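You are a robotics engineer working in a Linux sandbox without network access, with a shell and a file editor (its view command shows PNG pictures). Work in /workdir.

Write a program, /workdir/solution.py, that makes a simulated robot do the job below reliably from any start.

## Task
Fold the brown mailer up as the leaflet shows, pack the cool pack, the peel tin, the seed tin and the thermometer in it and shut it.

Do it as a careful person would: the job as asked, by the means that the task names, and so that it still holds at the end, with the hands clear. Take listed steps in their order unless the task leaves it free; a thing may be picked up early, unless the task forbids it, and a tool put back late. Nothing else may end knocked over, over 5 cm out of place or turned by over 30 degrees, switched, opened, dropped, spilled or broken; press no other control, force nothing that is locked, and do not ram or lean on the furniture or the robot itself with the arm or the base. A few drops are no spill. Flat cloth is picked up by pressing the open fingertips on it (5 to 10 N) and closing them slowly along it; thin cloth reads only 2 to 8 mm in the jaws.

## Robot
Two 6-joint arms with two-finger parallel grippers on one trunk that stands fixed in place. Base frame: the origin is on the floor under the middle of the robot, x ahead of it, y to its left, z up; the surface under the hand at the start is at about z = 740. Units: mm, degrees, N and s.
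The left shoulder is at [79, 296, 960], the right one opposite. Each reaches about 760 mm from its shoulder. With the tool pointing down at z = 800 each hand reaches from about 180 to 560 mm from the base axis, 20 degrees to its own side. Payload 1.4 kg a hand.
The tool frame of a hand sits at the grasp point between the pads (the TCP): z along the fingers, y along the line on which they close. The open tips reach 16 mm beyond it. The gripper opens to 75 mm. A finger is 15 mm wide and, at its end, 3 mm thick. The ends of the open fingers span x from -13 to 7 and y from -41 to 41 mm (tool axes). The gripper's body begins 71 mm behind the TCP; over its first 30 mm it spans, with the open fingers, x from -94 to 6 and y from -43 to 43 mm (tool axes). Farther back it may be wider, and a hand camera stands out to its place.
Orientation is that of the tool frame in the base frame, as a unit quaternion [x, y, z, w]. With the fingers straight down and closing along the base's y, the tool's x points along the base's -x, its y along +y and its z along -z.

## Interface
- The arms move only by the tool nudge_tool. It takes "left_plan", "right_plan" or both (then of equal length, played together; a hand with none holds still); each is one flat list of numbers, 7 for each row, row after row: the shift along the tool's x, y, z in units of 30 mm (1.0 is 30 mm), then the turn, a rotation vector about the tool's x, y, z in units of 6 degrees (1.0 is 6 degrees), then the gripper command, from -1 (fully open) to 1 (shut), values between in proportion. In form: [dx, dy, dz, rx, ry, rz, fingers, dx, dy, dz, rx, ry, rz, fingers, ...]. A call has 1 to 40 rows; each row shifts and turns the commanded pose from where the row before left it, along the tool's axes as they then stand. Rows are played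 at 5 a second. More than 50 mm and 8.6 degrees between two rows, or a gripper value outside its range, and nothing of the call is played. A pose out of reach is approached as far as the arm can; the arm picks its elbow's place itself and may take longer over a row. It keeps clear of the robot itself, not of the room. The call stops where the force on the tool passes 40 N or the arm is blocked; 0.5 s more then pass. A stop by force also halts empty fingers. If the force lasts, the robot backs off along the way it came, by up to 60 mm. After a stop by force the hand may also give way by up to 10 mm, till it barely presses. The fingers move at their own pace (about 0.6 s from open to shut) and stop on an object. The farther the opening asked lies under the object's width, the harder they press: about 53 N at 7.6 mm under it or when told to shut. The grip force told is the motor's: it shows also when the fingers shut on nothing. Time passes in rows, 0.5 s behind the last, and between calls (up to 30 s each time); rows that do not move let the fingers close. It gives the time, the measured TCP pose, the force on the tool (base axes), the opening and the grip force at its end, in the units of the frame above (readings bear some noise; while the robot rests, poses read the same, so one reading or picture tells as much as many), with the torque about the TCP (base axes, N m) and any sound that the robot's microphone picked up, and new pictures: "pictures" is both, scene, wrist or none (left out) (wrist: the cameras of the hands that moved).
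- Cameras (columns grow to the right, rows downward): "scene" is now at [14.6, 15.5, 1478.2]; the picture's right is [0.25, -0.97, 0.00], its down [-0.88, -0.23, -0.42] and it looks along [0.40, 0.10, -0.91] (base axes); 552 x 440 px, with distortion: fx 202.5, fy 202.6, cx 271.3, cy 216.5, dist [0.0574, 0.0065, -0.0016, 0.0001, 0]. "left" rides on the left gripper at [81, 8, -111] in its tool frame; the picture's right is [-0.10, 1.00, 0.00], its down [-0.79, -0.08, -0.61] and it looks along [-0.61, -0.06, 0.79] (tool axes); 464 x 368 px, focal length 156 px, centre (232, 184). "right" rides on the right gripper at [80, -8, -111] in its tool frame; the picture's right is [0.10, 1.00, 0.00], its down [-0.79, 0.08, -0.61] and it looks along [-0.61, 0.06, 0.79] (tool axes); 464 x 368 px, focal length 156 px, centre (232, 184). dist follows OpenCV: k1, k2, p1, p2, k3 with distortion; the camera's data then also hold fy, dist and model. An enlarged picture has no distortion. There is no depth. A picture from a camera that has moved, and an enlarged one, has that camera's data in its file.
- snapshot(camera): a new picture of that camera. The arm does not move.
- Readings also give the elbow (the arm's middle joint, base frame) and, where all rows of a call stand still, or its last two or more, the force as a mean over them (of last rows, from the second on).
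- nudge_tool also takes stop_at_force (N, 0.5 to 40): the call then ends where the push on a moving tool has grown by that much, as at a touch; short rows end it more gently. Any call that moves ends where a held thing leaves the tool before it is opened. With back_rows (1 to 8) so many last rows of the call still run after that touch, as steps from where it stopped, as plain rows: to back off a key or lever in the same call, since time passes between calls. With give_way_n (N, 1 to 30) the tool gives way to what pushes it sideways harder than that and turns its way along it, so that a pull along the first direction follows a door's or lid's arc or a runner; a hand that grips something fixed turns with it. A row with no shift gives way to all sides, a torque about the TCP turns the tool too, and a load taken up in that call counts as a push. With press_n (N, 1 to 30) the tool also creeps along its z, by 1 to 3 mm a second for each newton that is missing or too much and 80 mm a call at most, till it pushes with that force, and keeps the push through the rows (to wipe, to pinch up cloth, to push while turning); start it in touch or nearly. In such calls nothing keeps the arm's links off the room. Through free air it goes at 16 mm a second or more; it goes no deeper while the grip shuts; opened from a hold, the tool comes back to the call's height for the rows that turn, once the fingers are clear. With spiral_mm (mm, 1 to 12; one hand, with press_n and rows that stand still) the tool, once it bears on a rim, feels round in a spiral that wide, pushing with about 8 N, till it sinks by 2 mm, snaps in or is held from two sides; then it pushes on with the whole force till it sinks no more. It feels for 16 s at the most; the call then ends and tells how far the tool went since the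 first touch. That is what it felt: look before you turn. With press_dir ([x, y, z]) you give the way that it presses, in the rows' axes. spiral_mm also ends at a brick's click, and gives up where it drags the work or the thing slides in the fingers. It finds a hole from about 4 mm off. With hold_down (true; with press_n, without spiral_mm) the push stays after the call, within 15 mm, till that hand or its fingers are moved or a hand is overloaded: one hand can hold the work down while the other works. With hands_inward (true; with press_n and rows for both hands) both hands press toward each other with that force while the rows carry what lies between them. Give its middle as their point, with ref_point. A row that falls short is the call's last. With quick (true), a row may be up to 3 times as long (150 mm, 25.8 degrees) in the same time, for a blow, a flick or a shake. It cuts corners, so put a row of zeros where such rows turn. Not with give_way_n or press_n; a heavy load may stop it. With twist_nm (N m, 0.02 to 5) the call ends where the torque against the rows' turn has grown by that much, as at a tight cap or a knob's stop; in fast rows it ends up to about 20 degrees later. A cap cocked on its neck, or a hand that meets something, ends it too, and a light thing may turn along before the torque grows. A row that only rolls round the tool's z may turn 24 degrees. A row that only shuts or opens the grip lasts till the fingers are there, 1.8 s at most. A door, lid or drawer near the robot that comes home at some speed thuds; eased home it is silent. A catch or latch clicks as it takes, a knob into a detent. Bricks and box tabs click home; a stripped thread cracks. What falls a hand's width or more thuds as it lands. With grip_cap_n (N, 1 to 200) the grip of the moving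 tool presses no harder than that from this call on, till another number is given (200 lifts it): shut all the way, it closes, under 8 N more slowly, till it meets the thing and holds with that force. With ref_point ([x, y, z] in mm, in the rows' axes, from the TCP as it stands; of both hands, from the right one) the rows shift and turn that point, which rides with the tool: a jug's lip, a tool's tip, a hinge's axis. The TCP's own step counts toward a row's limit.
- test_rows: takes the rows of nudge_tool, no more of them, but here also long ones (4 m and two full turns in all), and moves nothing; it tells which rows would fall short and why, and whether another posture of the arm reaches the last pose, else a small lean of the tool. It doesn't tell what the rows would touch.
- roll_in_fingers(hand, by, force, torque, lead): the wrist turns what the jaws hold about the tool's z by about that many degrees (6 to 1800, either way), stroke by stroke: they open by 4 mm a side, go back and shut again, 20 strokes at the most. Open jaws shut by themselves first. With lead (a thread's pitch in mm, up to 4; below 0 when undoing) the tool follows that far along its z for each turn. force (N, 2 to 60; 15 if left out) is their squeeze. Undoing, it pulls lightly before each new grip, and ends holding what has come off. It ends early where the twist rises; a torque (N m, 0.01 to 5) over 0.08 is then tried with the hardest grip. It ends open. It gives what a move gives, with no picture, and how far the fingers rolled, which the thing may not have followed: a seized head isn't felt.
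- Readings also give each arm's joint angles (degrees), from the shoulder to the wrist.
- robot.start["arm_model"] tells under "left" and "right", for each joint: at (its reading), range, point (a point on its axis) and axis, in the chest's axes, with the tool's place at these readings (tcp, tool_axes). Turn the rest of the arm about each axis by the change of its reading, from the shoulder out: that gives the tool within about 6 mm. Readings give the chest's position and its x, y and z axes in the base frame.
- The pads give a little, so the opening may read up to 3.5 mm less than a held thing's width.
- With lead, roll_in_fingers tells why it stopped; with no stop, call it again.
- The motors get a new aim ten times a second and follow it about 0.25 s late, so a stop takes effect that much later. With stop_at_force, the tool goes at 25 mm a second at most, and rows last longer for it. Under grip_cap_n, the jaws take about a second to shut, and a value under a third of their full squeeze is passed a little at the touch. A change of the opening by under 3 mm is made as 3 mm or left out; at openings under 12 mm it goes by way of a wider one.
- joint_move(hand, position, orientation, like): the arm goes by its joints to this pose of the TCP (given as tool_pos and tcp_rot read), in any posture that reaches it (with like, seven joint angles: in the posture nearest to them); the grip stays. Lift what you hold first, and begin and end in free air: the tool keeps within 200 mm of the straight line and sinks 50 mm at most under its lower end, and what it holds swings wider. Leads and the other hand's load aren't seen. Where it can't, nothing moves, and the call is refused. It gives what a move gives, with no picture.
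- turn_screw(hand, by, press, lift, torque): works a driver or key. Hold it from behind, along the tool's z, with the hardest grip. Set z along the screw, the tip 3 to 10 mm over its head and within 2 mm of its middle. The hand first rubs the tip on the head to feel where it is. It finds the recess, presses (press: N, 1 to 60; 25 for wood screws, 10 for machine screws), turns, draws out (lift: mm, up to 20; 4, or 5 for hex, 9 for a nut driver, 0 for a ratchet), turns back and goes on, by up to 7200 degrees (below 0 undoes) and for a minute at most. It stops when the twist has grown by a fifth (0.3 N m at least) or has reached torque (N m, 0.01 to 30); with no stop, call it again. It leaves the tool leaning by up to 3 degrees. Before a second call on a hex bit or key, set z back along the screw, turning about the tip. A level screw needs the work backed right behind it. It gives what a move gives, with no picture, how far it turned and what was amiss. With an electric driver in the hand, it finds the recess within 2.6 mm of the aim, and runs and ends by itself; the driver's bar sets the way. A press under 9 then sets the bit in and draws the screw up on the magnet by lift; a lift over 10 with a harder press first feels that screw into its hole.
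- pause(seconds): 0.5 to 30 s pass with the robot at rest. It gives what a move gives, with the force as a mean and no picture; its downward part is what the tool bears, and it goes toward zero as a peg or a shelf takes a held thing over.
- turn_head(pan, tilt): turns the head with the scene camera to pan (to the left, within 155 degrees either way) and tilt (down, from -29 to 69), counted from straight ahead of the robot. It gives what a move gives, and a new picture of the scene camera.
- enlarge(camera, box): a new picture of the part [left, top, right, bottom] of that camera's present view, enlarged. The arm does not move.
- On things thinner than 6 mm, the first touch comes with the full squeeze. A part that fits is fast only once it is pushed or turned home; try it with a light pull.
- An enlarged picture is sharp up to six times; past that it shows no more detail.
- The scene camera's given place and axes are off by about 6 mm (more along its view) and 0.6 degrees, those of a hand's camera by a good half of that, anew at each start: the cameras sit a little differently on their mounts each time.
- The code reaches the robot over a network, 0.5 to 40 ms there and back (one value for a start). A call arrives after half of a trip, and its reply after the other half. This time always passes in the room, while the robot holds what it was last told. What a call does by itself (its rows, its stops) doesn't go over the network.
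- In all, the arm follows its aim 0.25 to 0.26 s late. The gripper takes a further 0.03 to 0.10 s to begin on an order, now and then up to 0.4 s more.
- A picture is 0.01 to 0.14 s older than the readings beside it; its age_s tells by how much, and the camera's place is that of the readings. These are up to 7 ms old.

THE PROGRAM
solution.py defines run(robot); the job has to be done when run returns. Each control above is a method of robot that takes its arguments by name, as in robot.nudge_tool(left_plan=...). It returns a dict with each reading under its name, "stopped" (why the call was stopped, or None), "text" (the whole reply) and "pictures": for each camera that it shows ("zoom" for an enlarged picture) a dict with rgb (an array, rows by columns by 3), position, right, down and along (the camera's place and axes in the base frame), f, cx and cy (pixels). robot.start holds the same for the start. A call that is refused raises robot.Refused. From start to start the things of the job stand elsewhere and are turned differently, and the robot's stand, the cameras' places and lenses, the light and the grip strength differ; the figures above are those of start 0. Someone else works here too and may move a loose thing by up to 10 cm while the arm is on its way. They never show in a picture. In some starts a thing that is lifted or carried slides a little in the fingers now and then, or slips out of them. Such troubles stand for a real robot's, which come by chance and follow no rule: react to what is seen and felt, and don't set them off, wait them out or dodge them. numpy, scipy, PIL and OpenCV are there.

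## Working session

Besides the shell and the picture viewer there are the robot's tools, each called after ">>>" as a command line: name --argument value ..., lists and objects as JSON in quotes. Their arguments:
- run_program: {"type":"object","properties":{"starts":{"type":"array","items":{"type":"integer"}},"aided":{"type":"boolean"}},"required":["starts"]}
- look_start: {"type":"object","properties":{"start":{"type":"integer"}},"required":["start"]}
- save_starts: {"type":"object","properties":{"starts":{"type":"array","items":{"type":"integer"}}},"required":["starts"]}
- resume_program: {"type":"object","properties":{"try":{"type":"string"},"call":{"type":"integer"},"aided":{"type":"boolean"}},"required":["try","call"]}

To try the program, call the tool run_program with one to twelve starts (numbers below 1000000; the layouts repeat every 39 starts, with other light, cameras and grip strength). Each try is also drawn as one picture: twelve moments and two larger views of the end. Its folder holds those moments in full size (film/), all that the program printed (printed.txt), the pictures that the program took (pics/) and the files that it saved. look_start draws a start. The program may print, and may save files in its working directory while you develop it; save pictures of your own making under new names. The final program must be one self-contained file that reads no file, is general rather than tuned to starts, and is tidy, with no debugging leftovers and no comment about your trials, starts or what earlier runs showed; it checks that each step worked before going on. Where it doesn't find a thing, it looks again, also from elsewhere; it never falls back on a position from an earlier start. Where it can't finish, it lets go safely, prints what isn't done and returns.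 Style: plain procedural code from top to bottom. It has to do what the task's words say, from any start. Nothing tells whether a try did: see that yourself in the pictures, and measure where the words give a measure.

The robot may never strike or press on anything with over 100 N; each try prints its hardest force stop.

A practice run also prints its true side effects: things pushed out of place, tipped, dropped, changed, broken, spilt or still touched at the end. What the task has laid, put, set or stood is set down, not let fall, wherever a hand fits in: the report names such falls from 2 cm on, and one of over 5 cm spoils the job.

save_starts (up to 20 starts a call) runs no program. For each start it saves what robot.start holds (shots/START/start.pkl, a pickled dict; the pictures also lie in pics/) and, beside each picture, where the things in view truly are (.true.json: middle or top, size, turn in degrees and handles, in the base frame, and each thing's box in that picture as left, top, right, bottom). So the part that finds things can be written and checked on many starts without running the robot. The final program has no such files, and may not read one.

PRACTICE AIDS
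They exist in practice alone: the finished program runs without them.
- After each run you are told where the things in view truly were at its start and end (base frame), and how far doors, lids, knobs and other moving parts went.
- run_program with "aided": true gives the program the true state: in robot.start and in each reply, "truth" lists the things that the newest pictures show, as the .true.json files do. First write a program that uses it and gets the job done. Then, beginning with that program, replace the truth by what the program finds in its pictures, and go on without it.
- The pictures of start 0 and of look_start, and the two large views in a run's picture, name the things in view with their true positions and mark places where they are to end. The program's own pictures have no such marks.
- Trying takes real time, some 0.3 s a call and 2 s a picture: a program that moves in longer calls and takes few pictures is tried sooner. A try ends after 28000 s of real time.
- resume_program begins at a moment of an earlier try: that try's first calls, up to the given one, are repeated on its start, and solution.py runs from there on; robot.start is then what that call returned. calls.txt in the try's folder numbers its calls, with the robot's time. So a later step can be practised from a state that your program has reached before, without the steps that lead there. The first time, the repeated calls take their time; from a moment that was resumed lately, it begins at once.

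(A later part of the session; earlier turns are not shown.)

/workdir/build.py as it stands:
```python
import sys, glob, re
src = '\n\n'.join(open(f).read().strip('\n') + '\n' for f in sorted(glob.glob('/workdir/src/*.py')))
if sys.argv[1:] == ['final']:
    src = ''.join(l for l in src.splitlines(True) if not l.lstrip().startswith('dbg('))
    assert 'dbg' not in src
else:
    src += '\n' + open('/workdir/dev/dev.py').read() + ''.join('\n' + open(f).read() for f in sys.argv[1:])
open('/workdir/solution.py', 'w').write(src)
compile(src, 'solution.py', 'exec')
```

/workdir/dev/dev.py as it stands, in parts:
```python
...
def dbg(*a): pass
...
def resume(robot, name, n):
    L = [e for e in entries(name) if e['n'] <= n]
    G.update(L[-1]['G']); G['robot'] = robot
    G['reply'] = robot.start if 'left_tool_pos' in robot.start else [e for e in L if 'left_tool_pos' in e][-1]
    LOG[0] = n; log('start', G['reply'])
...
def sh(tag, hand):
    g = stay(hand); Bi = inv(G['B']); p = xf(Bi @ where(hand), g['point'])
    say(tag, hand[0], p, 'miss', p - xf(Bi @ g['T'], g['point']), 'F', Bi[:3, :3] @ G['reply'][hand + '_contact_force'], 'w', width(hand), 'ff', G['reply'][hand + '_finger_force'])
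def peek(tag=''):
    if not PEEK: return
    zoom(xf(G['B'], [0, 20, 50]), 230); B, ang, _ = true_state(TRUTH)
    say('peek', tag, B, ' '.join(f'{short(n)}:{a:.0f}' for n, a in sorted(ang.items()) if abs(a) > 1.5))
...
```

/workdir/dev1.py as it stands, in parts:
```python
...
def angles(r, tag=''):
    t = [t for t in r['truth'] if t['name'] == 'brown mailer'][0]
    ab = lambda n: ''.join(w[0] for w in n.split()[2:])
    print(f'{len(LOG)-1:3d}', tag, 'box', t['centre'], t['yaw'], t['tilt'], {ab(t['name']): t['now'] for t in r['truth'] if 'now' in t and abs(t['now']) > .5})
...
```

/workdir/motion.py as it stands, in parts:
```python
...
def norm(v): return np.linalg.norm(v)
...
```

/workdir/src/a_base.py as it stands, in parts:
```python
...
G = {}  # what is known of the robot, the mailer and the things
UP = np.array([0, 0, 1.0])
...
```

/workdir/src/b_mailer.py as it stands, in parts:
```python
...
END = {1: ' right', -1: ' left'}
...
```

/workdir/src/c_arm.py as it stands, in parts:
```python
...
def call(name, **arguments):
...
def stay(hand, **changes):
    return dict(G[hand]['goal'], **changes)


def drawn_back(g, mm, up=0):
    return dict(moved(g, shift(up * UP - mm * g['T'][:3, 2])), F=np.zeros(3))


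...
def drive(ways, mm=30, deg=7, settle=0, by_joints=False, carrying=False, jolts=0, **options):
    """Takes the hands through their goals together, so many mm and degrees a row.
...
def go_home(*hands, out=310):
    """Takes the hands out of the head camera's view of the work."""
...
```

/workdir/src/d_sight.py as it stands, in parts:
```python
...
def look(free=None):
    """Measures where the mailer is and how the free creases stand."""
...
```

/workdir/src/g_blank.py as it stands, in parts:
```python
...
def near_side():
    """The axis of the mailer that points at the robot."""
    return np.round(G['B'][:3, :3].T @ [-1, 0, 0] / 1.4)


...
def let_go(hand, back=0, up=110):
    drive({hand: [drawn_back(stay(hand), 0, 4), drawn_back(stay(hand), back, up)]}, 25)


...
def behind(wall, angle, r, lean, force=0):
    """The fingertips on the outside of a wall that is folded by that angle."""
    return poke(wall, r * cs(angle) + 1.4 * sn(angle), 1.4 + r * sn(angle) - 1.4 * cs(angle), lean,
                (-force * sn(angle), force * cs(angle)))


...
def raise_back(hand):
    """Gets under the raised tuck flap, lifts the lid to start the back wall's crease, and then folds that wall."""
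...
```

```bash
cd /workdir && cat ndry.py && cat dev/dev.py && cat tmp/f.py tmp/top.py
```

```text
# dry run of the new program with ideal readings; reports reach and collisions.  usage: ndry.py starts... [-v]
exec(open('/workdir/nlib.py').read())
import io, contextlib
O = {}
for f in ('kin', 'motion', 'dev0', 'vis0', 'cal0', 'geo'): exec(open(f'/workdir/{f}.py').read(), O)
def old(folds): return {k.replace('front ear', 'fear').replace('back ear', 'bear').replace(' right', 'R').replace(' left', 'L'): v for k, v in folds.items()}
V = '-v' in sys.argv
class Fake:
    def __init__(s, n):
        s.start = s.r = load(n); G['reply'] = s.r; s.T = {h: reading(h) for h in SIDE}; s.seen = set()
    def out(s):
        s.r = dict(s.r, right_finger_force=9, stopped=None, text='', pictures={})
        for h in SIDE:
            T = stay(h)['T']; s.r[h + '_tool_pos'] = T[:3, 3].tolist(); s.r[h + '_tcp_rot'] = Rotation.from_matrix(T[:3, :3]).as_quat().tolist(); s.r[h + '_contact_force'] = -stay(h)['F'] * 1.4
        return s.r
    def nudge_tool(s, **k):
        s.r = dict(s.r); worst = {}; n = max(len(k.get(h + '_plan', [])) for h in s.T) // 7; near = (99,)
        for i in range(n):
            for h in s.T:
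                if h + '_plan' not in k: continue
                r = np.array(k[h + '_plan'][7 * i:7 * i + 7])
                if norm(r[:3]) * 30 > 50 or norm(r[3:6]) * 6 > 8.6: worst['long'] = r
                s.T[h] = s.T[h] @ twist(np.r_[r[:3] * 30, np.radians(r[3:6] * 6)]); w = (1 - r[6]) * 37.5
                s.r[h + '_grip_width'] = w if w > 0 else s.r[h + '_grip_width'] if s.r[h + '_grip_width'] == HELD[0] or 0 else HELD[0] if k.get('grip_cap_n', 200) < 100 else 2.4
                mg = room(h, s.T[h])
                if mg < worst.get(h, (0,))[0]: worst[h] = (round(mg), inverse(h, s.T[h])[0].round().tolist())
            if i % 3 == 0 or i == n - 1:
                P = {h: O['hand_parts'](s.T[h], s.r[h + '_grip_width']) for h in s.T}
                if norm(s.T['left'][:3, 3] - s.T['right'][:3, 3]) < 400:
                    c = O['clearance'](*[P[h] + O['arm_parts'](h, s.T[h])[1:] for h in P]); a = min(c, key=c.get); near = min(near, (round(c[a]), a, i))
                for h in P:
                    if h + '_plan' in k and V:
                        fast = abs(np.array(k[h + '_plan'][7 * i:7 * i + 3])).max() > 1.02
                        c = O['clearance']((P[h] if fast else P[h][8:]) + O['arm_parts'](h, s.T[h])[1:], O['box_parts'](G['B'], old(G['folds']))); a = min(c, key=c.get)
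                        if c[a] < worst.get(h + 'box', (6,))[0]: worst[h + 'box'] = (round(c[a]), a, i)
        if near[0] < 10: worst['hands'] = near
        if worst: print('  !!', LOG[0], who(), worst)
        return s.out()
    def joint_move(s, hand, position, orientation, like):
        s.T[hand] = pose(Rotation.from_quat(orientation).as_matrix(), position); return s.out()
    def __getattr__(s, a): return lambda **k: s.out()
HELD = [55]
def who():
    f = sys._getframe(1)
    while f.f_code.co_name in ('nudge_tool', 'call', 'drive', 'travel', 'who'): f = f.f_back
    return f.f_code.co_name, f.f_lineno, f.f_back.f_lineno
def lid_from_side(): return fold('lid')
def look(free=None): return np.zeros(2)
def calibrate(p): G['rounds'].append(0)
def overview(): pass
def survey_table(p): G['edge'] = EDGES[N]
def search_mailer(p, t): t = truth(N)['brown mailer']; G['B'] = flat(*t['centre'][:2], t['yaw'])
def hand_view(h): pass
def zoom(*a): pass
def camera(p): return np.eye(4)
def fit_thing(p, name, middle, reach, z=0):
    HELD[0] = THINGS[name][1] - 1
    if name in G['things']: return np.r_[middle, G['things'][name][2]], 2
    t = ITEMS[N][name]; return np.array([*t[:2], t[2]], float), 2
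_p = pinch_up
def pinch_up(*a): HELD[0] = 55; _p(*a)
def report(*a): pass
report_item = sh = mark = report
_say = say
def say(*a):
    if V or a[0] in ('TILTED', 'FAILED') and not (a[0] == 'TILTED' and a[2] < 8) or '-g' in sys.argv and a[0] in ('grip', 'slide'): print('  ', LOG[0], [f.name for f in __import__('traceback').extract_stack() if f.name not in ('say','in_reach','drive','travel','blend','rows_to') and f.name[0] != '<'][-1], *a)
EDGES = [204,264,204,216,264,204,204,288,204,204,296,204,248,304,300,204,204,256,220,208,204,208,344,204,252,308,208,204,248,244,204,252,264,204,204,204,204,296,204]
ITEMS = pickle.load(open('/workdir/tmp/items.pkl', 'rb'))
_call = call
def call(name, **k):
    if name == 'turn_head': return dict(pictures=dict(scene=dict(rgb=np.zeros((440, 552, 3)))))
    return _call(name, **k)
def jump(): G['B'] = flat(max(390, G['edge'] + 75), 0, -90); G['folds'] = {'front': 88, 'back': 88, 'lid': -25, 'tuck': 18, **{k + e: a for e in END.values() for k, a in (('outer', 90), ('top', 80), ('inner', 99), ('front ear', 90), ('back ear', 90))}}
if '-1' in sys.argv: STEPS[1:] = [jump, packing]
for N in [int(a) for a in sys.argv[1:] if a[0] != '-']:
    G.clear(); LOG[0] = 0; print('start', N, end=' '); run(Fake(N)); print('calls', LOG[0])
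import pickle, glob, time, sys
np.set_printoptions(precision=1, suppress=True, linewidth=170)
LOG = [0]
def dbg(*a): pass
def say(*a):
    if DRY or PEEK or a[0] in ('FAILED', 'STOPPED', 'AGAIN'): print(LOG[0] - 1, *a)
    if not DRY: print(LOG[0] - 1, *a, file=open('say.txt', 'a'))
def strip(b):
    if isinstance(b, dict): return {x: strip(y) for x, y in b.items() if x not in ('rgb', 'robot', 'arm_model') and not callable(y)}
    return b
def log(kind, r, **k):
    d = strip(r); d.update(k, kind=kind, n=LOG[0], G=strip({a: b for a, b in G.items() if a != 'reply'}))
    if not DRY:
        for c, p in r.get('pictures', {}).items(): cv2.imwrite(f'L{LOG[0]:03d}_{c}.png', p['rgb'][..., ::-1])
        pickle.dump(d, open('log.pkl', 'ab'))
    LOG[0] += 1
    if r.get('truth'): TRUTH[:] = r['truth']
    if r.get('stopped'): say('STOPPED', r['stopped'][:80])
    if r.get('heard'): say('heard', r['heard'])
DRY = False; TRUTH = []
def mark(tag):
    LOG[0] -= 1; log('mark', dict(G['reply'], pictures={}, stopped=None, heard=None, truth=None), tag=tag); say('MARK', tag, 't=%.0f' % G['reply']['time'])
def entries(name):
    f = open(glob.glob(f'/workdir/runs/{name}/log.pkl')[0], 'rb'); out = []
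    while True:
        try: out.append(pickle.load(f))
        except EOFError: return out
def picture(name, e):
    c, p = next(iter(e['pictures'].items())); p = dict(p)
    p['rgb'] = cv2.imread(glob.glob(f"/workdir/runs/{name}/L{e['n']:03d}_{c}.png")[0])[..., ::-1].copy(); return p
def resume(robot, name, n):
    L = [e for e in entries(name) if e['n'] <= n]
    G.update(L[-1]['G']); G['robot'] = robot
    G['reply'] = robot.start if 'left_tool_pos' in robot.start else [e for e in L if 'left_tool_pos' in e][-1]
    LOG[0] = n; log('start', G['reply'])
def true_state(truth):
    ang = {}; B = None
    for t in truth or []:
        if t['name'] == 'brown mailer': B = np.array([*t['centre'][:2], t['yaw'], t['tilt']])
        if 'now' in t and t['name'].startswith('brown'):
            w = t['name'].split()[2:]; s = ' ' + w[0] if w[0] in ('left', 'right') else ''; w = ' '.join(w[bool(s):])
            ang[{'front wall': 'front', 'back wall': 'back', 'tuck flap': 'tuck', 'outer wall': 'outer', 'inner wall': 'inner', 'wall top': 'top', 'lid wing': 'wing'}.get(w, w) + s] = t['now']
    return B, ang, {t['name']: t for t in truth or [] if 'centre' in t}
def short(k): return ''.join(w[0] for w in k.split()[:-1]) + k.split()[-1][0].upper() if ' ' in k else k
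def report(tag, names=None):
    B, ang, _ = true_state(TRUTH); b = place_of(G['B'])
    off = '' if B is None else 'err %s tilt %d' % (np.array([*(b - B[:3])[:2], wrapped(b[2] - B[2])]), B[3])
    say(tag, b.round(), off, ' '.join(f"{short(k)}:{G['folds'].get(k, 0):.0f}" + (f'/{ang[k]:.0f}' if k in ang else '') for k in PANELS
                                      if (names is None or k in names) and abs(G['folds'].get(k, 0)) + abs(ang.get(k, 0)) > 3 or abs(G['folds'].get(k, 0) - ang.get(k, G['folds'].get(k, 0))) > 8))
def report_item(name):
    t = true_state(TRUTH)[2].get(name); p = G['things'].get(name)
    say(name, p if p is None else p.round(), *([] if t is None else ['true', t['centre'], t['yaw'], t['tilt']]))
def sh(tag, hand):
    g = stay(hand); Bi = inv(G['B']); p = xf(Bi @ where(hand), g['point'])
    say(tag, hand[0], p, 'miss', p - xf(Bi @ g['T'], g['point']), 'F', Bi[:3, :3] @ G['reply'][hand + '_contact_force'], 'w', width(hand), 'ff', G['reply'][hand + '_finger_force'])
def peek(tag=''):
    if not PEEK: return
    zoom(xf(G['B'], [0, 20, 50]), 230); B, ang, _ = true_state(TRUTH)
    say('peek', tag, B, ' '.join(f'{short(n)}:{a:.0f}' for n, a in sorted(ang.items()) if abs(a) > 1.5))
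PEEK = False
SPLIT = [False]
_drive = drive
def drive(ways, *a, **k):
    if not SPLIT[0] or k.get('by_joints'): return _drive(ways, *a, **k)
    ways = {h: w if isinstance(w, list) else [w] for h, w in ways.items()}
    SPLIT[0] = False
    try:
        for i in range(max(map(len, ways.values()))):
            _drive({h: w[min(i, len(w) - 1)] for h, w in ways.items()}, *a, **k)
            zoom(xf(G['B'], [0, 60, 40]), 260); B, ang, _ = true_state(TRUTH); h = list(ways)[0]; g = stay(h); Bi = inv(G['B']); p = xf(Bi @ where(h), g['point'])
            say(h[0], p.round(), 'miss', (p - xf(Bi @ g['T'], g['point'])).round(), 'F', (Bi[:3, :3] @ G['reply'][h + '_contact_force']).round(), 'w %.0f ff %.0f' % (width(h), G['reply'][h + '_finger_force']),
                B, ' '.join(f'{short(n)}:{a:.0f}' for n, a in sorted(ang.items()) if n in WATCH), 'd %.0f off %.0f' % tuple(xf(inv(lid_frames(ang.get('lid', 0), ang.get('tuck', 0))['tuck']), p)[1:] - [224, 0]))
    finally: SPLIT[0] = True
WATCH = ['back', 'lid', 'tuck']
exec(open('/workdir/nlib.py').read())
for run in sys.argv[1:]:
    tag=''; print(run)
    for e in entries(run):
        if e['kind']=='mark':
            tag=e['tag']
            if 'back wall' in tag or 'front wall up' in tag: print(e['n'],tag)
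        elif 'back wall' in tag and e['kind'] in('nudge_tool','pause'):
            G.update(e['G']); G['reply']=e; h='left' if near_side()[0]<0 else 'right'; Bi=inv(G['B'])
            p=xf(Bi@where(h),stay(h)['point']); q=xf(Bi@stay(h)['T'],stay(h)['point'])
            if p[1]<60: print(' ',e['n'],e['kind'],h[0],p.round(),(p-q).round(),(Bi[:3,:3]@e[h+'_contact_force']).round(),e['stopped'] and e['stopped'][:30])
        if e.get('truth') and e['kind']!='mark' and e['n']>100:
            a=true_state(e['truth'])[1]
            if 'front wall up' in tag or 'right ears' in tag or 'turning' in tag: print('   ',e['n'],tag[:20],{short(k):round(v) for k,v in a.items() if 'back' in k or k in('lid','front')})
exec(open('/workdir/nlib.py').read())
import re
out=[]
for d in sorted(sum([glob.glob(f'/workdir/runs/{a}_start*') for a in sys.argv[1:]],[])):
    name=d.split('/')[-1]; L=open(d+'/say.txt').read().splitlines(); E={e['n']:e for e in entries(name) if e['kind']!='mark'}
    for i,l in enumerate(L):
        m=re.match(r'(\d+) top (r) \[([^\]]*)\] miss \[([^\]]*)\].* w 2\d\.',l)
        if not m: continue
        n=int(m[1]); s=' right'; a=true_state(E[n]['truth'])[1]; p=np.array(m[3].split(),float)
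        A=[true_state(e.get('truth'))[1] for e in E.values() if e['n']<n]
        out.append(f"{name[9:]} t{a.get('top'+s,0):.0f} b{a.get('back',0):.1f} f{a.get('front',0):.0f} pk{max(x.get('back',0) for x in A):.0f} z{p[2]:.0f} u{p[0]:.0f}")
out.sort(key=lambda s:float(s.split()[1][1:]))
print('\n'.join(' | '.join(out[i:i+3]) for i in range(0,len(out),3)))
```

```bash
cd /workdir && sed -i 's/^def fit_thing(p, name, middle, reach, z=0):/def fit_thing(p, name, middle, reach, z=0, ruled_out=()):/' ndry.py && time python3 ndry.py 3 0 20 2>&1 | tail -30; cat src/b_mailer.py | head -70; cat tmp/x.py
```

```text
start 3    125 hold TILTED right 14
  !! 129 ('overfold', 148, 185) {'hands': (8, ('fing0', 'body'), 12)}
   134 let_go TILTED right 14
   139 draw_round TILTED right 16
  !! 350 ('fold_tuck', 69, 18) {'hands': (9, ('fing3', 'fing3'), 15)}
The mailer is folded, packed and shut.
calls 377
start 0    106 hold TILTED left 12
   115 let_go TILTED left 12
   120 draw_round TILTED left 12
  !! 343 ('fold_tuck', 69, 18) {'hands': (9, ('fing3', 'fing3'), 15)}
The mailer is folded, packed and shut.
calls 370
start 20    130 hold TILTED left 12
   139 let_go TILTED left 12
   144 draw_round TILTED left 12
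  !! 355 ('fold_tuck', 69, 18) {'hands': (9, ('fing3', 'fing3'), 15)}
The mailer is folded, packed and shut.
calls 382


# ---------------------------------------------------------------- the mailer
# Its frame: origin on the table under the middle of its floor, u to the right, v toward the lid.

TABLE = 740.0
CARD = 2.8
MIDDLE = np.array([0, 60, CARD])  # of the flat blank


def mirrored(points, su=-1, sv=1):
    return [(su * u, sv * v) for u, v in points]


def rect(u0, u1, v0, v1):
    return [(u0, v0), (u1, v0), (u1, v1), (u0, v1)]


def both_halves(points):
    return points + mirrored(points)[::-1]


NOTCH = [(2, -104), (7.4, -107), (10.5, -114.5)]
EAR = [(90, 60), (138, 60), (141.7, 63.3), (141.7, 96.3), (117, 110.5), (90, 112.3)]
WING = [(82.2, 117.5), (93, 120), (104, 126.5), (117, 141), (131, 163.5), (131, 200.5), (82.2, 217.5)]
TUCK = [(77.2, 224), (77.2, 254.5), (75.5, 263), (70.8, 270), (63.6, 274.8), (55.2, 276.5)]
INNER = [(158.1, -54.2), (213.5, -51), (213.5, 51), (158.1, 54.2)]

# panel: the panel that it hangs on, a point of their crease, the way out from the crease, the outline when flat
PANELS = {'floor': (None, None, None, rect(-93.2, 93.2, -56.5, 56.5)),
          'front': ('floor', (0, -56.5), (0, -1), both_halves(NOTCH + [(90, -114.5), (90, -56.5)])),
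          'back': ('floor', (0, 56.5), (0, 1), rect(-90, 90, 56.5, 114.4)),
          'lid': ('back', (0, 114.4), (0, 1), rect(-82.2, 82.2, 114.4, 224)),
          'tuck': ('lid', (0, 224), (0, 1), both_halves(TUCK))}
END = {1: ' right', -1: ' left'}
for s, end in END.items():
    PANELS['front ear' + end] = ('front', (90 * s, 0), (s, 0), mirrored(EAR, s, -1))
    PANELS['back ear' + end] = ('back', (90 * s, 0), (s, 0), mirrored(EAR, s))
    PANELS['outer' + end] = ('floor', (93.2 * s, 0), (s, 0), rect(93.2 * s, 151.3 * s, -57.7, 57.7))
    PANELS['top' + end] = ('outer' + end, (151.3 * s, 0), (s, 0), rect(151.3 * s, 158.1 * s, -54.5, 54.5))
    PANELS['inner' + end] = ('top' + end, (158.1 * s, 0), (s, 0), mirrored(INNER, s))
    PANELS['wing' + end] = ('lid', (82.2 * s, 0), (s, 0), mirrored(WING, s))


def flat(x, y, yaw):
    return pose(rot(UP, yaw), [x, y, TABLE])


def place_of(B):
    return np.array([B[0, 3], B[1, 3], np.degrees(np.arctan2(B[1, 0], B[0, 0]))])


def mailer_is_at(B):
    """Notes the mailer's place; what is packed has gone along."""
    for name in G['packed']:
        *place, z = G['things'][name]
        G['things'][name] = np.r_[place_of(B @ inv(G['B']) @ flat(*place)), z]
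    G['B'] = B


def fold(name):
    """The angle of a panel's crease, as last seen."""
    return G['folds'].get(name, 0)


def frames(folds):
    """For each panel, where its points of the flat blank go when the creases are folded by these angles."""
    F = {'floor': np.eye(4)}
    for name, (parent, c, out, _) in PANELS.items():
        if parent:
def run(robot):
    G.update(robot=robot, reply=robot.start, eye=np.eye(4), B=flat(400, 0, 0), folds={}, things={}, packed=set(), laid=None, grips=[], rounds=[], ends=[], dips={})
    for hand in SIDE:
        G[hand] = dict(goal=goal(np.eye(3), UP, w=75), errors=np.zeros(21), trailing=np.zeros(6))
        take_stock(hand)
    go_home()
    rng = np.random.default_rng(0); out = []
    while len(out) < 330:
        hand = 'left' if len(out) % 3 else 'right'; s = SIDE[hand]
        toward, lean = rng.uniform(-130, 130), rng.uniform(-30, 50)
        y, z = s * rng.uniform(180, 460), rng.choice([752, 790, 830, 890])
        A = goal(aim(lean, toward), [370, y, z])['T']
        if room(hand, A) < 8: continue
        way = [shift([-d, 0, 0]) @ A for d in range(0, 200, 6)]
        T0 = G[hand]['sent']; q0, q1 = inverse(hand, T0)[0], inverse(hand, A)[0]
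        lead = [T0] + [forward(hand, q0 + t * (q1 - q0))[0] for t in np.linspace(0, 1, 6)[1:]]
        poses = lead + way[1:]
        rows = [[*D[:3, 3] / 30, *np.degrees(rotvec(D[:3, :3])) / 6, -1] for D in (inv(a) @ b for a, b in zip(poses, poses[1:]))]
        try: text = robot.test_rows(**{hand + '_plan': np.ravel(rows).tolist()})['text']
        except robot.Refused as why: text = 'refused ' + str(why)
        out.append((hand, poses, text))
    pickle.dump(out, open('probe.pkl', 'wb'))
    for o in out[:4]: print(o[2][:500])
real	1m51.243s
user	1m51.134s
sys	0m0.257s
```

```bash
cd /workdir && sed -n '/MARK folding the back/,$p' runs/118_start87/say.txt | cut -c1-220 | head -70; python3 tmp/f.py 118_start87; python3 tmp/top.py 117 118
```

```text
174 MARK folding the back wall up t=235
199 look [ 334.   84. -178.] err [-7.   0.7  1.3] tilt 0 back:85/83 lid:-28/-25 tuck:19/17
199 MARK folding the front wall up t=290
200 TILTED right 16
209 TILTED right 16
215 look [ 334.   83. -178.] err [-7.1  2.2  0.6] tilt 0 front:89/90 back:85/83 lid:-28/-25 feR:-13/-24 feL:-13/-24
215 MARK turning the mailer to face the robot t=336
215 TILTED right 16
226 look [392.  -2. -90.] err [-6.4  2.   0.7] tilt 0 front:87 back:78 lid:-25 tuck:17 feR:-24/-24 feL:-23/-24
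226 MARK folding the right ears in t=362
235 STOPPED stopped in row 17 (left hand): the force on the tool passed its limit at 40 N (t
235 FAILED folding the right ears in stopped in row 17 (left hand): the force on the tool passed its limit at 40 N (the readings are from after the stop); the commanded pose is now the measured one
243 look [398.  10. -91.] err [-6.3  2.2  1.1] tilt 0 front:84 back:74 lid:-24 feR:68/70 beR:83
243 AGAIN folding the right ears in
257 look [398.  10. -91.] err [-6.9  2.2  1.1] tilt 0 front:82 back:74 lid:-25 feR:83/85 beR:82/84
257 MARK folding the left ears in t=438
276 look [401.   8. -91.] err [-6.2  2.2  0.7] tilt 0 front:81 back:75 lid:-25 feL:87/89 beL:84/84
276 MARK lifting the right inner wall t=486
279 pinch -3.7 r [191.6 -14.9  -1.5] miss [ 5.9 -4.9 -2.9] F [ 2.5 -5.7 26.9] w 53.3 ff 8.5
282 tilted 32 48.0
290 look [399.   4. -91.] err [-5.9  3.2  0.7] tilt 0 iR:13/13
290 MARK folding the right side wall t=515
304 top r [ 74.6 -14.3  49.8] miss [ 0.3 -0.3 -4. ] F [ 0.6 -1.3  6.2] w 25.4 ff 1.4
309 240 r [ 78.2 -12.1  30.4] miss [3.  1.9 0.1] F [-0.1  0.5  0. ] w 19.2 ff 1.6
310 shut r [ 86.5 -13.5  34.5] miss [ 1.5  0.5 -1.5] F [ 0.6 -0.1 -5.1] w 9.0 ff 12.9
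312 cap r [ 86.7 -13.4  34.8] miss [ 1.7  0.6 -1.2] F [-0.1 -0.6 -0.5] w 8.7 ff 20.0
313 seat r [ 88.8 -13.3  16.3] miss [ 3.8  0.7 -4.7] F [ 0.3 -2.3 20.2] w 9.0 ff 18.0
320 press r [91.5 -6.1 44. ] miss [ 3.3  7.9 -6. ] F [-0.1  2.8  7.7] w 0.0 ff 45.9
328 look [401.   3. -91.] err [-5.4  2.9  1. ] tilt 0 front:91 back:84 lid:-27 oR:44/41 tR:6/37 iR:92/63
328 AGAIN folding the right side wall
335 240 r [ 77.7 -14.4  28.5] miss [ 2.5 -0.4 -1.8] F [-0.9  1.2 -4. ] w 16.7 ff 2.0
336 shut r [ 86.1 -14.6  36.1] miss [ 1.1 -0.6  0.1] F [-1.   5.4 -0.5] w 10.8 ff 0.1
338 cap r [ 87.  -14.6  36. ] miss [ 2.  -0.6 -0. ] F [-3.7  4.2  0.2] w 8.4 ff 40.4
339 STOPPED stopped in row 13 (right hand): the force on the tool passed its limit at 41 N (
339 FAILED folding the right side wall stopped in row 13 (right hand): the force on the tool passed its limit at 41 N (the readings are from after the stop); the commanded pose is now the measured one
345 STOPPED stopped (right hand): the held thing left the tool; the commanded pose is now th
347 COVER 0.59
352 COVER 0.75
352 look [ 376. -467. -100.] err [ 77.  -68.3   9.1] tilt 53 front:70/82 back:74/82 lid:16/-25 oR:59/88 tR:4/53 iR:89/101
352 AGAIN folding the right side wall
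352 FAILED folding the right side wall out of reach
360 COVER 0.71
360 look [ 338. -503. -111.] err [  31.2 -150.2    8.4] tilt 57 front:89/82 back:75/79 lid:16 oR:92/52 tR:14 iR:91/70
360 AGAIN folding the right side wall
360 FAILED folding the right side wall out of reach
364 COVER 0.67
369 COVER 0.36
374 COVER 0.65
379 COVER 0.67
118_start87
174 folding the back wall up
  188 nudge_tool r [-23.  23.  41.] [ 1. -2.  8.] [-0.  8.  6.] None
  189 nudge_tool r [-21.  15.  30.] [ 3. -6.  3.] [-0. 14. 19.] None
  190 nudge_tool r [-20.  10.  30.] [  4. -10.   2.] [ 1.  7. 15.] None
  191 nudge_tool r [-19.   6.  28.] [  5. -13.   3.] [ 1.  7. 19.] None
  192 pause r [-19.   6.  27.] [  5. -13.   3.] [-1.  6. 17.] None
199 folding the front wall up
    200 folding the front wa {'front': 17, 'back': 83, 'beL': -11}
    201 folding the front wa {'front': 17, 'lid': -25, 'back': 83}
    202 folding the front wa {'back': 83, 'front': 17, 'lid': -25, 'beL': -11, 'beR': -11}
    203 folding the front wa {'back': 83, 'front': 17, 'lid': -25, 'beL': -11, 'beR': -11}
    204 folding the front wa {'front': 19, 'back': 83, 'lid': -25, 'beL': -11, 'beR': -11}
    205 folding the front wa {'front': 137, 'back': 83, 'lid': -25, 'beL': -11, 'beR': -11}
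    206 folding the front wa {'front': 148, 'back': 83, 'lid': -25, 'beL': -11, 'beR': -11}
    207 folding the front wa {'front': 152, 'back': 83, 'lid': -25, 'beL': -11, 'beR': -11}
    208 folding the front wa {'front': 90, 'back': 83, 'lid': -25, 'beL': -11, 'beR': -11}
    209 folding the front wa {'back': 83, 'front': 90, 'lid': -25, 'beL': -11, 'beR': -11}
    210 folding the front wa {'front': 90, 'back': 83, 'lid': -25, 'beL': -11}
    211 folding the front wa {'front': 90, 'back': 83, 'beL': -11, 'lid': -25}
    212 folding the front wa {'front': 90, 'lid': -25, 'back': 83}
    213 folding the front wa {'front': 90, 'lid': -25, 'back': 83}
    214 folding the front wa {'front': 90, 'lid': -25, 'back': 83}
    215 folding the front wa {'front': 90, 'lid': -25, 'back': 83}
    216 turning the mailer t {'lid': -25, 'front': 90, 'back': 83, 'beR': -11}
    217 turning the mailer t {'front': 90, 'back': 83, 'lid': -25, 'beR': -11}
    218 turning the mailer t {'front': 90, 'back': 83, 'beR': -11, 'lid': -25, 'beL': -11}
    219 turning the mailer t {'front': 90, 'back': 82, 'beR': -11, 'lid': -25, 'beL': -11}
    220 turning the mailer t {'front': 87, 'back': 79, 'beR': -11, 'beL': -11}
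    221 turning the mailer t {'front': 87, 'back': 78, 'beR': -11, 'lid': -25, 'beL': -11}
    222 turning the mailer t {'front': 87, 'back': 78, 'lid': -25, 'beR': -11}
    223 turning the mailer t {'beR': -11}
    224 turning the mailer t {'beR': -11}
    225 turning the mailer t {'beR': -11}
    226 turning the mailer t {'beR': -11}
    227 folding the right ea {'front': 87, 'lid': -25, 'back': 78, 'beL': -11}
    228 folding the right ea {'front': 87, 'back': 78, 'beL': -11, 'lid': -25}
    229 folding the right ea {'front': 87, 'back': 78, 'beL': -11, 'lid': -25}
    230 folding the right ea {'front': 87, 'beR': -11, 'back': 78, 'beL': -11}
    231 folding the right ea {'beR': 142, 'front': 87, 'back': 76, 'beL': -11}
    232 folding the right ea {'beR': 143, 'front': 87, 'back': 75, 'beL': -11}
    233 folding the right ea {'front': 87, 'beR': 84, 'back': 75, 'beL': -11}
    234 folding the right ea {'front': 87, 'back': 75, 'beL': -11}
    235 folding the right ea {'front': 83, 'beR': 84, 'back': 74, 'beL': -11}
    236 folding the right ea {'front': 83, 'beR': 84, 'back': 74, 'beL': -11}
    237 folding the right ea {'front': 83, 'beR': 84, 'back': 74, 'beL': -11}
    238 folding the right ea {'beR': 84, 'front': 83, 'back': 74, 'lid': -25}
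    239 folding the right ea {'front': 83, 'beR': 84, 'lid': -25}
    240 folding the right ea {'beL': -11, 'beR': 84}
    241 folding the right ea {'beL': -11}
    242 folding the right ea {'beL': -11}
    243 folding the right ea {'beL': -11}
    244 folding the right ea {'front': 83, 'lid': -25, 'back': 74, 'beL': -11, 'beR': 84}
    245 folding the right ea {'front': 83, 'back': 74, 'beL': -11, 'beR': 84, 'lid': -25}
    246 folding the right ea {'front': 83, 'back': 74, 'beL': -11, 'beR': 84, 'lid': -25}
    247 folding the right ea {'front': 83, 'back': 74, 'beL': -11}
    248 folding the right ea {'front': 81, 'beR': 84, 'back': 74, 'beL': -11}
    249 folding the right ea {'front': 81, 'beR': 84, 'back': 74, 'beL': -11}
    250 folding the right ea {'front': 81, 'back': 74, 'beL': -11}
    251 folding the right ea {'front': 81, 'back': 74, 'beL': -11, 'beR': 84, 'lid': -25}
    252 folding the right ea {'front': 81, 'back': 74, 'beL': -11, 'beR': 84, 'lid': -25}
    253 folding the right ea {'front': 81, 'lid': -25, 'back': 74, 'beL': -11, 'beR': 84}
    254 folding the right ea {'beL': -11, 'beR': 84}
    255 folding the right ea {'beL': -11, 'beR': 84}
    256 folding the right ea {'beL': -11, 'beR': 84}
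    257 folding the right ea {'beL': -11, 'beR': 84}
92 t71 b82.4 f87 pk148 z52 u73 | 87 t73 b82.5 f88 pk147 z50 u75 | 79 t78 b83.0 f87 pk148 z49 u75
94 t79 b81.9 f85 pk148 z51 u74 | 83 t81 b82.4 f86 pk147 z49 u76 | 80 t81 b82.3 f86 pk147 z50 u76
85 t82 b82.3 f85 pk148 z50 u74 | 86 t85 b83.4 f87 pk148 z52 u74 | 96 t85 b83.0 f84 pk148 z51 u75
97 t86 b83.2 f86 pk148 z50 u75 | 84 t87 b83.4 f85 pk148 z50 u75 | 90 t87 b83.6 f87 pk149 z51 u74
93 t87 b83.4 f84 pk149 z50 u74 | 95 t87 b83.4 f85 pk148 z49 u75 | 99 t88 b83.5 f85 pk148 z50 u76
78 t89 b84.0 f88 pk149 z50 u75 | 82 t89 b83.8 f85 pk149 z50 u75 | 78 t89 b83.7 f89 pk148 z49 u76
89 t89 b84.0 f88 pk148 z50 u75 | 81 t90 b84.0 f88 pk150 z50 u74 | 100 t98 b85.7 f87 pk155 z47 u76
```

```bash
cd /workdir && python3 tmp/f.py 118_start100 2>/dev/null | head -9; for r in 117_start80 117_start83 117_start79 118_start92 117_start81 118_start94; do python3 tmp/f.py $r 2>/dev/null | head -8 | grep -v "front"; done; ls runs | tail -28; sed -n '/MARK lifting the tuck/,/MARK folding the front/p' runs/118_start87/say.txt | cut -c1-200
```

```text
118_start100
117_start80
117_start83
211 folding the back wall up
  226 nudge_tool l [25. 20. 42.] [ 1. -5.  8.] [2. 8. 5.] None
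  227 nudge_tool l [22. 13. 31.] [-2. -8.  4.] [ 0. 12. 18.] None
  228 nudge_tool l [22. 11. 31.] [ -2. -10.   3.] [ 3.  5. 14.] None
  229 nudge_tool l [20.  6. 29.] [ -4. -13.   4.] [-1.  6. 19.] None
  230 pause l [20.  6. 28.] [ -4. -13.   3.] [ 2.  4. 16.] None
117_start79
218 folding the back wall up
  232 nudge_tool l [23. 23. 41.] [-1. -3.  7.] [2. 8. 7.] None
  233 nudge_tool l [20. 14. 29.] [-4. -7.  2.] [ 1. 13. 18.] None
  234 nudge_tool l [18. 10. 29.] [ -6. -11.   2.] [ 1.  5. 16.] None
  235 nudge_tool l [16.  6. 27.] [ -8. -13.   2.] [ 0.  6. 20.] None
  236 pause l [16.  5. 26.] [ -8. -14.   2.] [ 1.  5. 17.] None
118_start92
198 folding the back wall up
  213 nudge_tool r [-23.  22.  41.] [ 1. -3.  7.] [-1.  8.  7.] None
  214 nudge_tool r [-20.  13.  28.] [ 4. -8.  1.] [-1. 15. 19.] None
  215 nudge_tool r [-19.   9.  28.] [  5. -12.   0.] [-1.  6. 16.] None
  216 nudge_tool r [-18.   5.  26.] [  6. -14.   2.] [ 0.  7. 18.] None
  217 pause r [-18.   5.  26.] [  6. -14.   1.] [-1.  6. 19.] None
117_start81
186 folding the back wall up
  201 nudge_tool r [-23.  22.  40.] [ 1. -4.  7.] [-2.  8.  6.] None
  202 nudge_tool r [-21.  13.  30.] [ 3. -8.  2.] [-5. 12. 17.] None
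  203 nudge_tool r [-20.   9.  29.] [  4. -11.   2.] [-1.  5. 14.] None
  204 nudge_tool r [-19.   7.  26.] [  5. -12.   2.] [ 1.  8. 22.] None
  205 pause r [-19.   7.  25.] [  5. -13.   1.] [-1.  6. 16.] None
118_start94
114_start60
115_start60
116_start60
117_start100
117_start78
117_start79
117_start80
117_start81
117_start82
117_start83
117_start84
117_start85
117_start94
117_start97
117_start99
118_start78
118_start80
118_start86
118_start87
118_start88
118_start89
118_start90
118_start92
118_start93
118_start95
118_start96
118_start98
119_start78
157 MARK lifting the tuck flap t=205
161 pinch -3.7 r [  2.7 253.6  -0.6] miss [ 2.7  3.5 -0.8] F [-3.   1.7 19.5] w 49.9 ff 11.3
165 tilted 40 48.4
167 STOPPED stopped in row 6 (right hand): the held thing left the tool; the commanded pose 
174 look [ 337.   70. -178.] err [-6.9  0.9  0.3] tilt 0 tuck:26/22
174 MARK folding the back wall up t=235
199 look [ 334.   84. -178.] err [-7.   0.7  1.3] tilt 0 back:85/83 lid:-28/-25 tuck:19/17
199 MARK folding the front wall up t=290
```

```bash
cd /workdir && python3 tmp/f.py 117_start100 | head -18; sed -n '/MARK lifting the tuck/,/MARK folding the front/p' runs/117_start100/say.txt | cut -c1-200
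```

```text
117_start100
191 folding the back wall up
  206 nudge_tool r [-22.  22.  40.] [ 2. -4.  7.] [-2.  8.  6.] None
  207 nudge_tool r [-20.  13.  28.] [ 4. -8.  0.] [-2. 13. 20.] None
  208 nudge_tool r [-18.   8.  27.] [  6. -13.  -1.] [-5.  7. 16.] None
  209 nudge_tool r [-17.   6.  25.] [  7. -13.   0.] [-0. 11. 23.] None
  210 pause r [-17.   4.  22.] [  7. -15.  -3.] [-2.  5. 16.] None
217 folding the front wall up
    218 folding the front wa {'front': 20, 'back': 88, 'beL': -26}
    219 folding the front wa {'front': 20, 'lid': -29, 'back': 88}
    220 folding the front wa {'back': 88, 'front': 20, 'lid': -29, 'beL': -26, 'beR': -26}
    221 folding the front wa {'back': 88, 'front': 20, 'lid': -29, 'beL': -26, 'beR': -26}
    222 folding the front wa {'front': 20, 'back': 88, 'lid': -29, 'beL': -26, 'beR': -26}
    223 folding the front wa {'front': 136, 'back': 88, 'lid': -29, 'beL': -26, 'beR': -26}
    224 folding the front wa {'front': 148, 'back': 88, 'lid': -29, 'beL': -26, 'beR': -26}
    225 folding the front wa {'front': 150, 'back': 88, 'lid': -29, 'beL': -26, 'beR': -26}
    226 folding the front wa {'front': 89, 'back': 88, 'lid': -29, 'beL': -26, 'beR': -26}
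    227 folding the front wa {'back': 88, 'front': 89, 'lid': -29, 'beL': -26, 'beR': -26}
174 MARK lifting the tuck flap t=244
178 pinch -3.7 r [  2.6 253.9  -1.2] miss [ 2.6  3.7 -1.4] F [-2.8  0.9 20.1] w 50.4 ff 10.7
182 tilted 40 48.3
184 STOPPED stopped in row 6 (right hand): the held thing left the tool; the commanded pose 
191 look [ 417.   61. -179.] err [-3.6 -1.8 -0.2] tilt 0 tuck:21/22
191 MARK folding the back wall up t=273
217 look [ 414.   69. -179.] err [-3.2 -1.8  0.4] tilt 0 back:86 lid:-27/-29 tuck:19/17 beR:-13/-26
217 MARK folding the front wall up t=329
```

```bash
cd /workdir && cat > tmp/x.py <<'EOF'
def overfold(hand, wall, angles, leans, holder=None):
    def way(angle, force, r=0):
        return behind(wall, angle, r or 50 - angle / 25, np.interp(angle, angles, leans), force)

    drive({hand: [way(a, 1 + a / 25) for a in np.linspace(angles[0], 136, 9)]}, 10)
    drive({hand: [way(*a) for a in np.linspace((136, 6.5), (146, 26 if holder else 20), 18)]}, jolts=3)
    sh('146', hand); peek('146')
    if holder:
        let_go(holder, 70, 20)
        sh('free', hand); peek('free')
        for f in 30, 36, 42, 48:
            drive({hand: dict(way(152, 0), F=-f * UP)})
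            sh('F%d' % f, hand); peek('F')
            if norm(G['reply'][hand + '_contact_force']) > 30: break
    call('pause', seconds=8)
    sh('peak', hand); dbg(peek('peak'))
    drive({hand: [way(*a) for a in ((135, 5, 43), (120, 3, 41), (100, 1, 39), (80, 0, 38), (70, 0, 38))]}, 15)
    drive({hand: drawn_back(stay(hand), 40, 20)})
    peek('rest')
    G['folds'].update({wall: 85, **{wall + ' ear' + end: -13 for end in END.values()}})

def run(robot):
    global PEEK
    resume(robot, '118_start87', 174); G['grips'] = []
    PEEK = True
    raise_back('left' if near_side()[0] < 0 else 'right')
    go_home(); look({'back': (0, 100), 'lid': (-45, 45), 'tuck': (0, 60)})
EOF
python3 build.py tmp/x.py
```

```text
(no output)
```

>>> resume_program --try "118_start87" --call 174 --aided true

```text
start 87: the program ran to its end; ended at 292 s after 38 calls; force stops 0; side effects: none; picture: runs/120_start87/film.png
truly, at the start (base frame, mm): brown mailer middle [407.0, 2.0, 741.0], turned -135.0 degrees; cool pack middle [350.0, 171.0, 749.0], turned 14.0 degrees; brown mailer inside top [410.0, -1.0, 743.0], turned -135.0 degrees; peel tin middle [471.0, 295.0, 749.0], turned 148.0 degrees; seed tin middle [491.0, -374.0, 749.0], turned -12.0 degrees; thermometer middle [368.0, -455.0, 748.0], turned -128.0 degrees; brown mailer front wall middle [347.0, 63.0, 741.0], turned to 0.0 degrees (shut 90.0, open 0.0); brown mailer left front ear middle [430.0, 143.0, 741.0], turned to -0.0 degrees (shut 90.0, open 0.0); brown mailer right front ear middle [267.0, -19.0, 741.0], turned to -0.0 degrees (shut 90.0, open 0.0); brown mailer left outer wall middle [494.0, 88.0, 741.0], turned to -0.0 degrees (shut 90.0, open 0.0); brown mailer right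 inner wall middle [275.0, -129.0, 741.0], turned to 0.0 degrees (shut 90.0, open 0.0); brown mailer right wall top middle [297.0, -107.0, 741.0], turned to 0.0 degrees (shut 90.0, open 0.0); brown mailer left wall top middle [517.0, 111.0, 741.0], turned to 0.0 degrees (shut 90.0, open 0.0); brown mailer right outer wall middle [320.0, -84.0, 741.0], turned to -0.0 degrees (shut 90.0, open 0.0); brown mailer right back ear middle [385.0, -138.0, 741.0], turned to 0.0 degrees (shut 90.0, open 0.0); brown mailer left inner wall middle [540.0, 133.0, 741.0], turned to 0.0 degrees (shut 90.0, open 0.0)
truly, at the end (base frame, mm): brown mailer middle [340.0, 71.0, 741.0], turned 180.0 degrees; cool pack middle [540.0, 447.0, 749.0], turned 0.0 degrees; brown mailer inside top [340.0, 67.0, 743.0], turned 180.0 degrees; peel tin middle [431.0, 402.0, 749.0], turned 163.0 degrees; seed tin middle [487.0, -380.0, 749.0], turned -12.0 degrees; thermometer middle [368.0, -455.0, 748.0], turned -128.0 degrees; brown mailer front wall middle [341.0, 155.0, 750.0], turned to 16.7 degrees (shut 90.0, open 0.0); brown mailer right front ear middle [226.0, 154.0, 750.0], turned to 0.2 degrees (shut 90.0, open 0.0); brown mailer tuck flap middle [340.0, -49.0, 917.0], turned to 22.6 degrees (shut 90.0, open 0.0); brown mailer left front ear middle [455.0, 153.0, 749.0], turned to 0.0 degrees (shut 90.0, open 0.0); brown mailer right outer wall middle [218.0, 71.0, 742.0], turned to 0.3 degrees (shut 90.0, open 0.0); brown mailer lid middle [340.0, -15.0, 846.0], turned to -33.5 degrees (shut 90.0, open 0.0); brown mailer right lid wing middle [237.0, -15.0, 847.0], turned to 0.3 degrees (shut 90.0, open 0.0); brown mailer right wall top middle [185.0, 71.0, 742.0], turned to -0.1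 degrees (shut 90.0, open 0.0); brown mailer right inner wall middle [154.0, 71.0, 742.0], turned to -0.0 degrees (shut 90.0, open 0.0); brown mailer back wall middle [340.0, 14.0, 771.0], turned to 90.7 degrees (shut 90.0, open 0.0)
truly, parts that move: brown mailer front wall turns from 90 (shut) to 0 (open) degrees: 0 at the start, 0 to 43.9 on the way, 16.7 at the end; brown mailer left front ear turns from 90 (shut) to 0 (open) degrees: -0 at the start, -0.7 to 0.1 on the way, 0 at the end; brown mailer right front ear turns from 90 (shut) to 0 (open) degrees: -0 at the start, -0 to 0.2 on the way, 0.2 at the end; brown mailer left outer wall turns from 90 (shut) to 0 (open) degrees: -0 at the start, -0.1 to 0.5 on the way, 0.5 at the end; brown mailer right inner wall turns from 90 (shut) to 0 (open) degrees: 0 at the start, 0 to 0 on the way, -0 at the end; brown mailer right wall top turns from 90 (shut) to 0 (open) degrees: 0 at the start, -0.1 to 0 on the way, -0.1 at the end; brown mailer left wall top turns from 90 (shut) to 0 (open) degrees: 0 at the start, 0 to 0.2 on the way, 0.1 at the end; brown mailer right outer wall turns from 90 (shut) to 0 (open) degrees: -0 at the start, -0 to 0.3 on the way, 0.3 at the end
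183 peek under [ 344.   68. -178.    0.] back:16 front:16 tuck:22
186 peek up [ 344.   68. -178.    0.] back:76 front:16 lid:6 tuck:22
191 146 r [-20.8  14.5  30.4] miss [ 3.2 -6.1  3.1] F [-3.7 12.9 18.9] w 0.0 ff 45.0
192 peek 146 [ 343.   68. -177.    0.] back:144 beL:-19 beR:-19 front:17 lid:-41 tuck:18 wL:-7
193 free r [-20.3  10.2  29.8] miss [  3.7 -10.4   2.6] F [ 0.9  5.5 14.4] w 0.0 ff 45.1
194 peek free [ 342.   74. -179.    0.] back:145 beL:-21 beR:-21 front:17 lid:-45 tuck:11
195 F30 r [-17.9  12.9  24. ] miss [ 6.1 -5.5  0.7] F [-0.2  0.5 23.5] w 0.0 ff 44.6
196 peek F [ 342.   74. -179.    0.] back:147 beL:-23 beR:-23 front:17 lid:-48 tuck:11
197 F36 r [-17.2  13.5  21.5] miss [ 6.8 -4.9 -1.8] F [-0.9 -1.9 26. ] w 0.0 ff 45.0
198 peek F [ 342.   74. -179.    0.] back:148 beL:-26 beR:-26 front:17 lid:-49 tuck:11
199 F42 r [-15.7  14.4  17.5] miss [ 8.3 -3.9 -5.8] F [-2.6 -0.9 25.9] w 0.0 ff 44.9
200 peek F [ 342.   74. -179.    0.] back:149 beL:-28 beR:-28 front:17 lid:-50 tuck:11
201 F48 r [-15.4  14.6  15.7] miss [ 8.6 -3.8 -7.6] F [-2.1 -1.7 31.7] w 0.0 ff 45.6
202 peek F [ 342.   74. -179.    0.] back:149 beL:-30 beR:-30 front:17 lid:-51 tuck:11
203 peak r [-16.3  16.4   9.5] miss [  7.7  -2.  -13.7] F [-3.2 -3.7 24. ] w 0.0 ff 44.7
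204 peek peak [ 342.   74. -179.    0.] back:161 beL:-73 beR:-73 front:17 lid:-65 tuck:11
207 peek rest [ 342.   73. -180.    0.] back:147 beL:-40 front:17 lid:-53 tuck:24
212 look [ 333.   72. -179.] err [-7.1  0.9  0.6] tilt 0 back:88/91 lid:-29/-34 tuck:20/23
```

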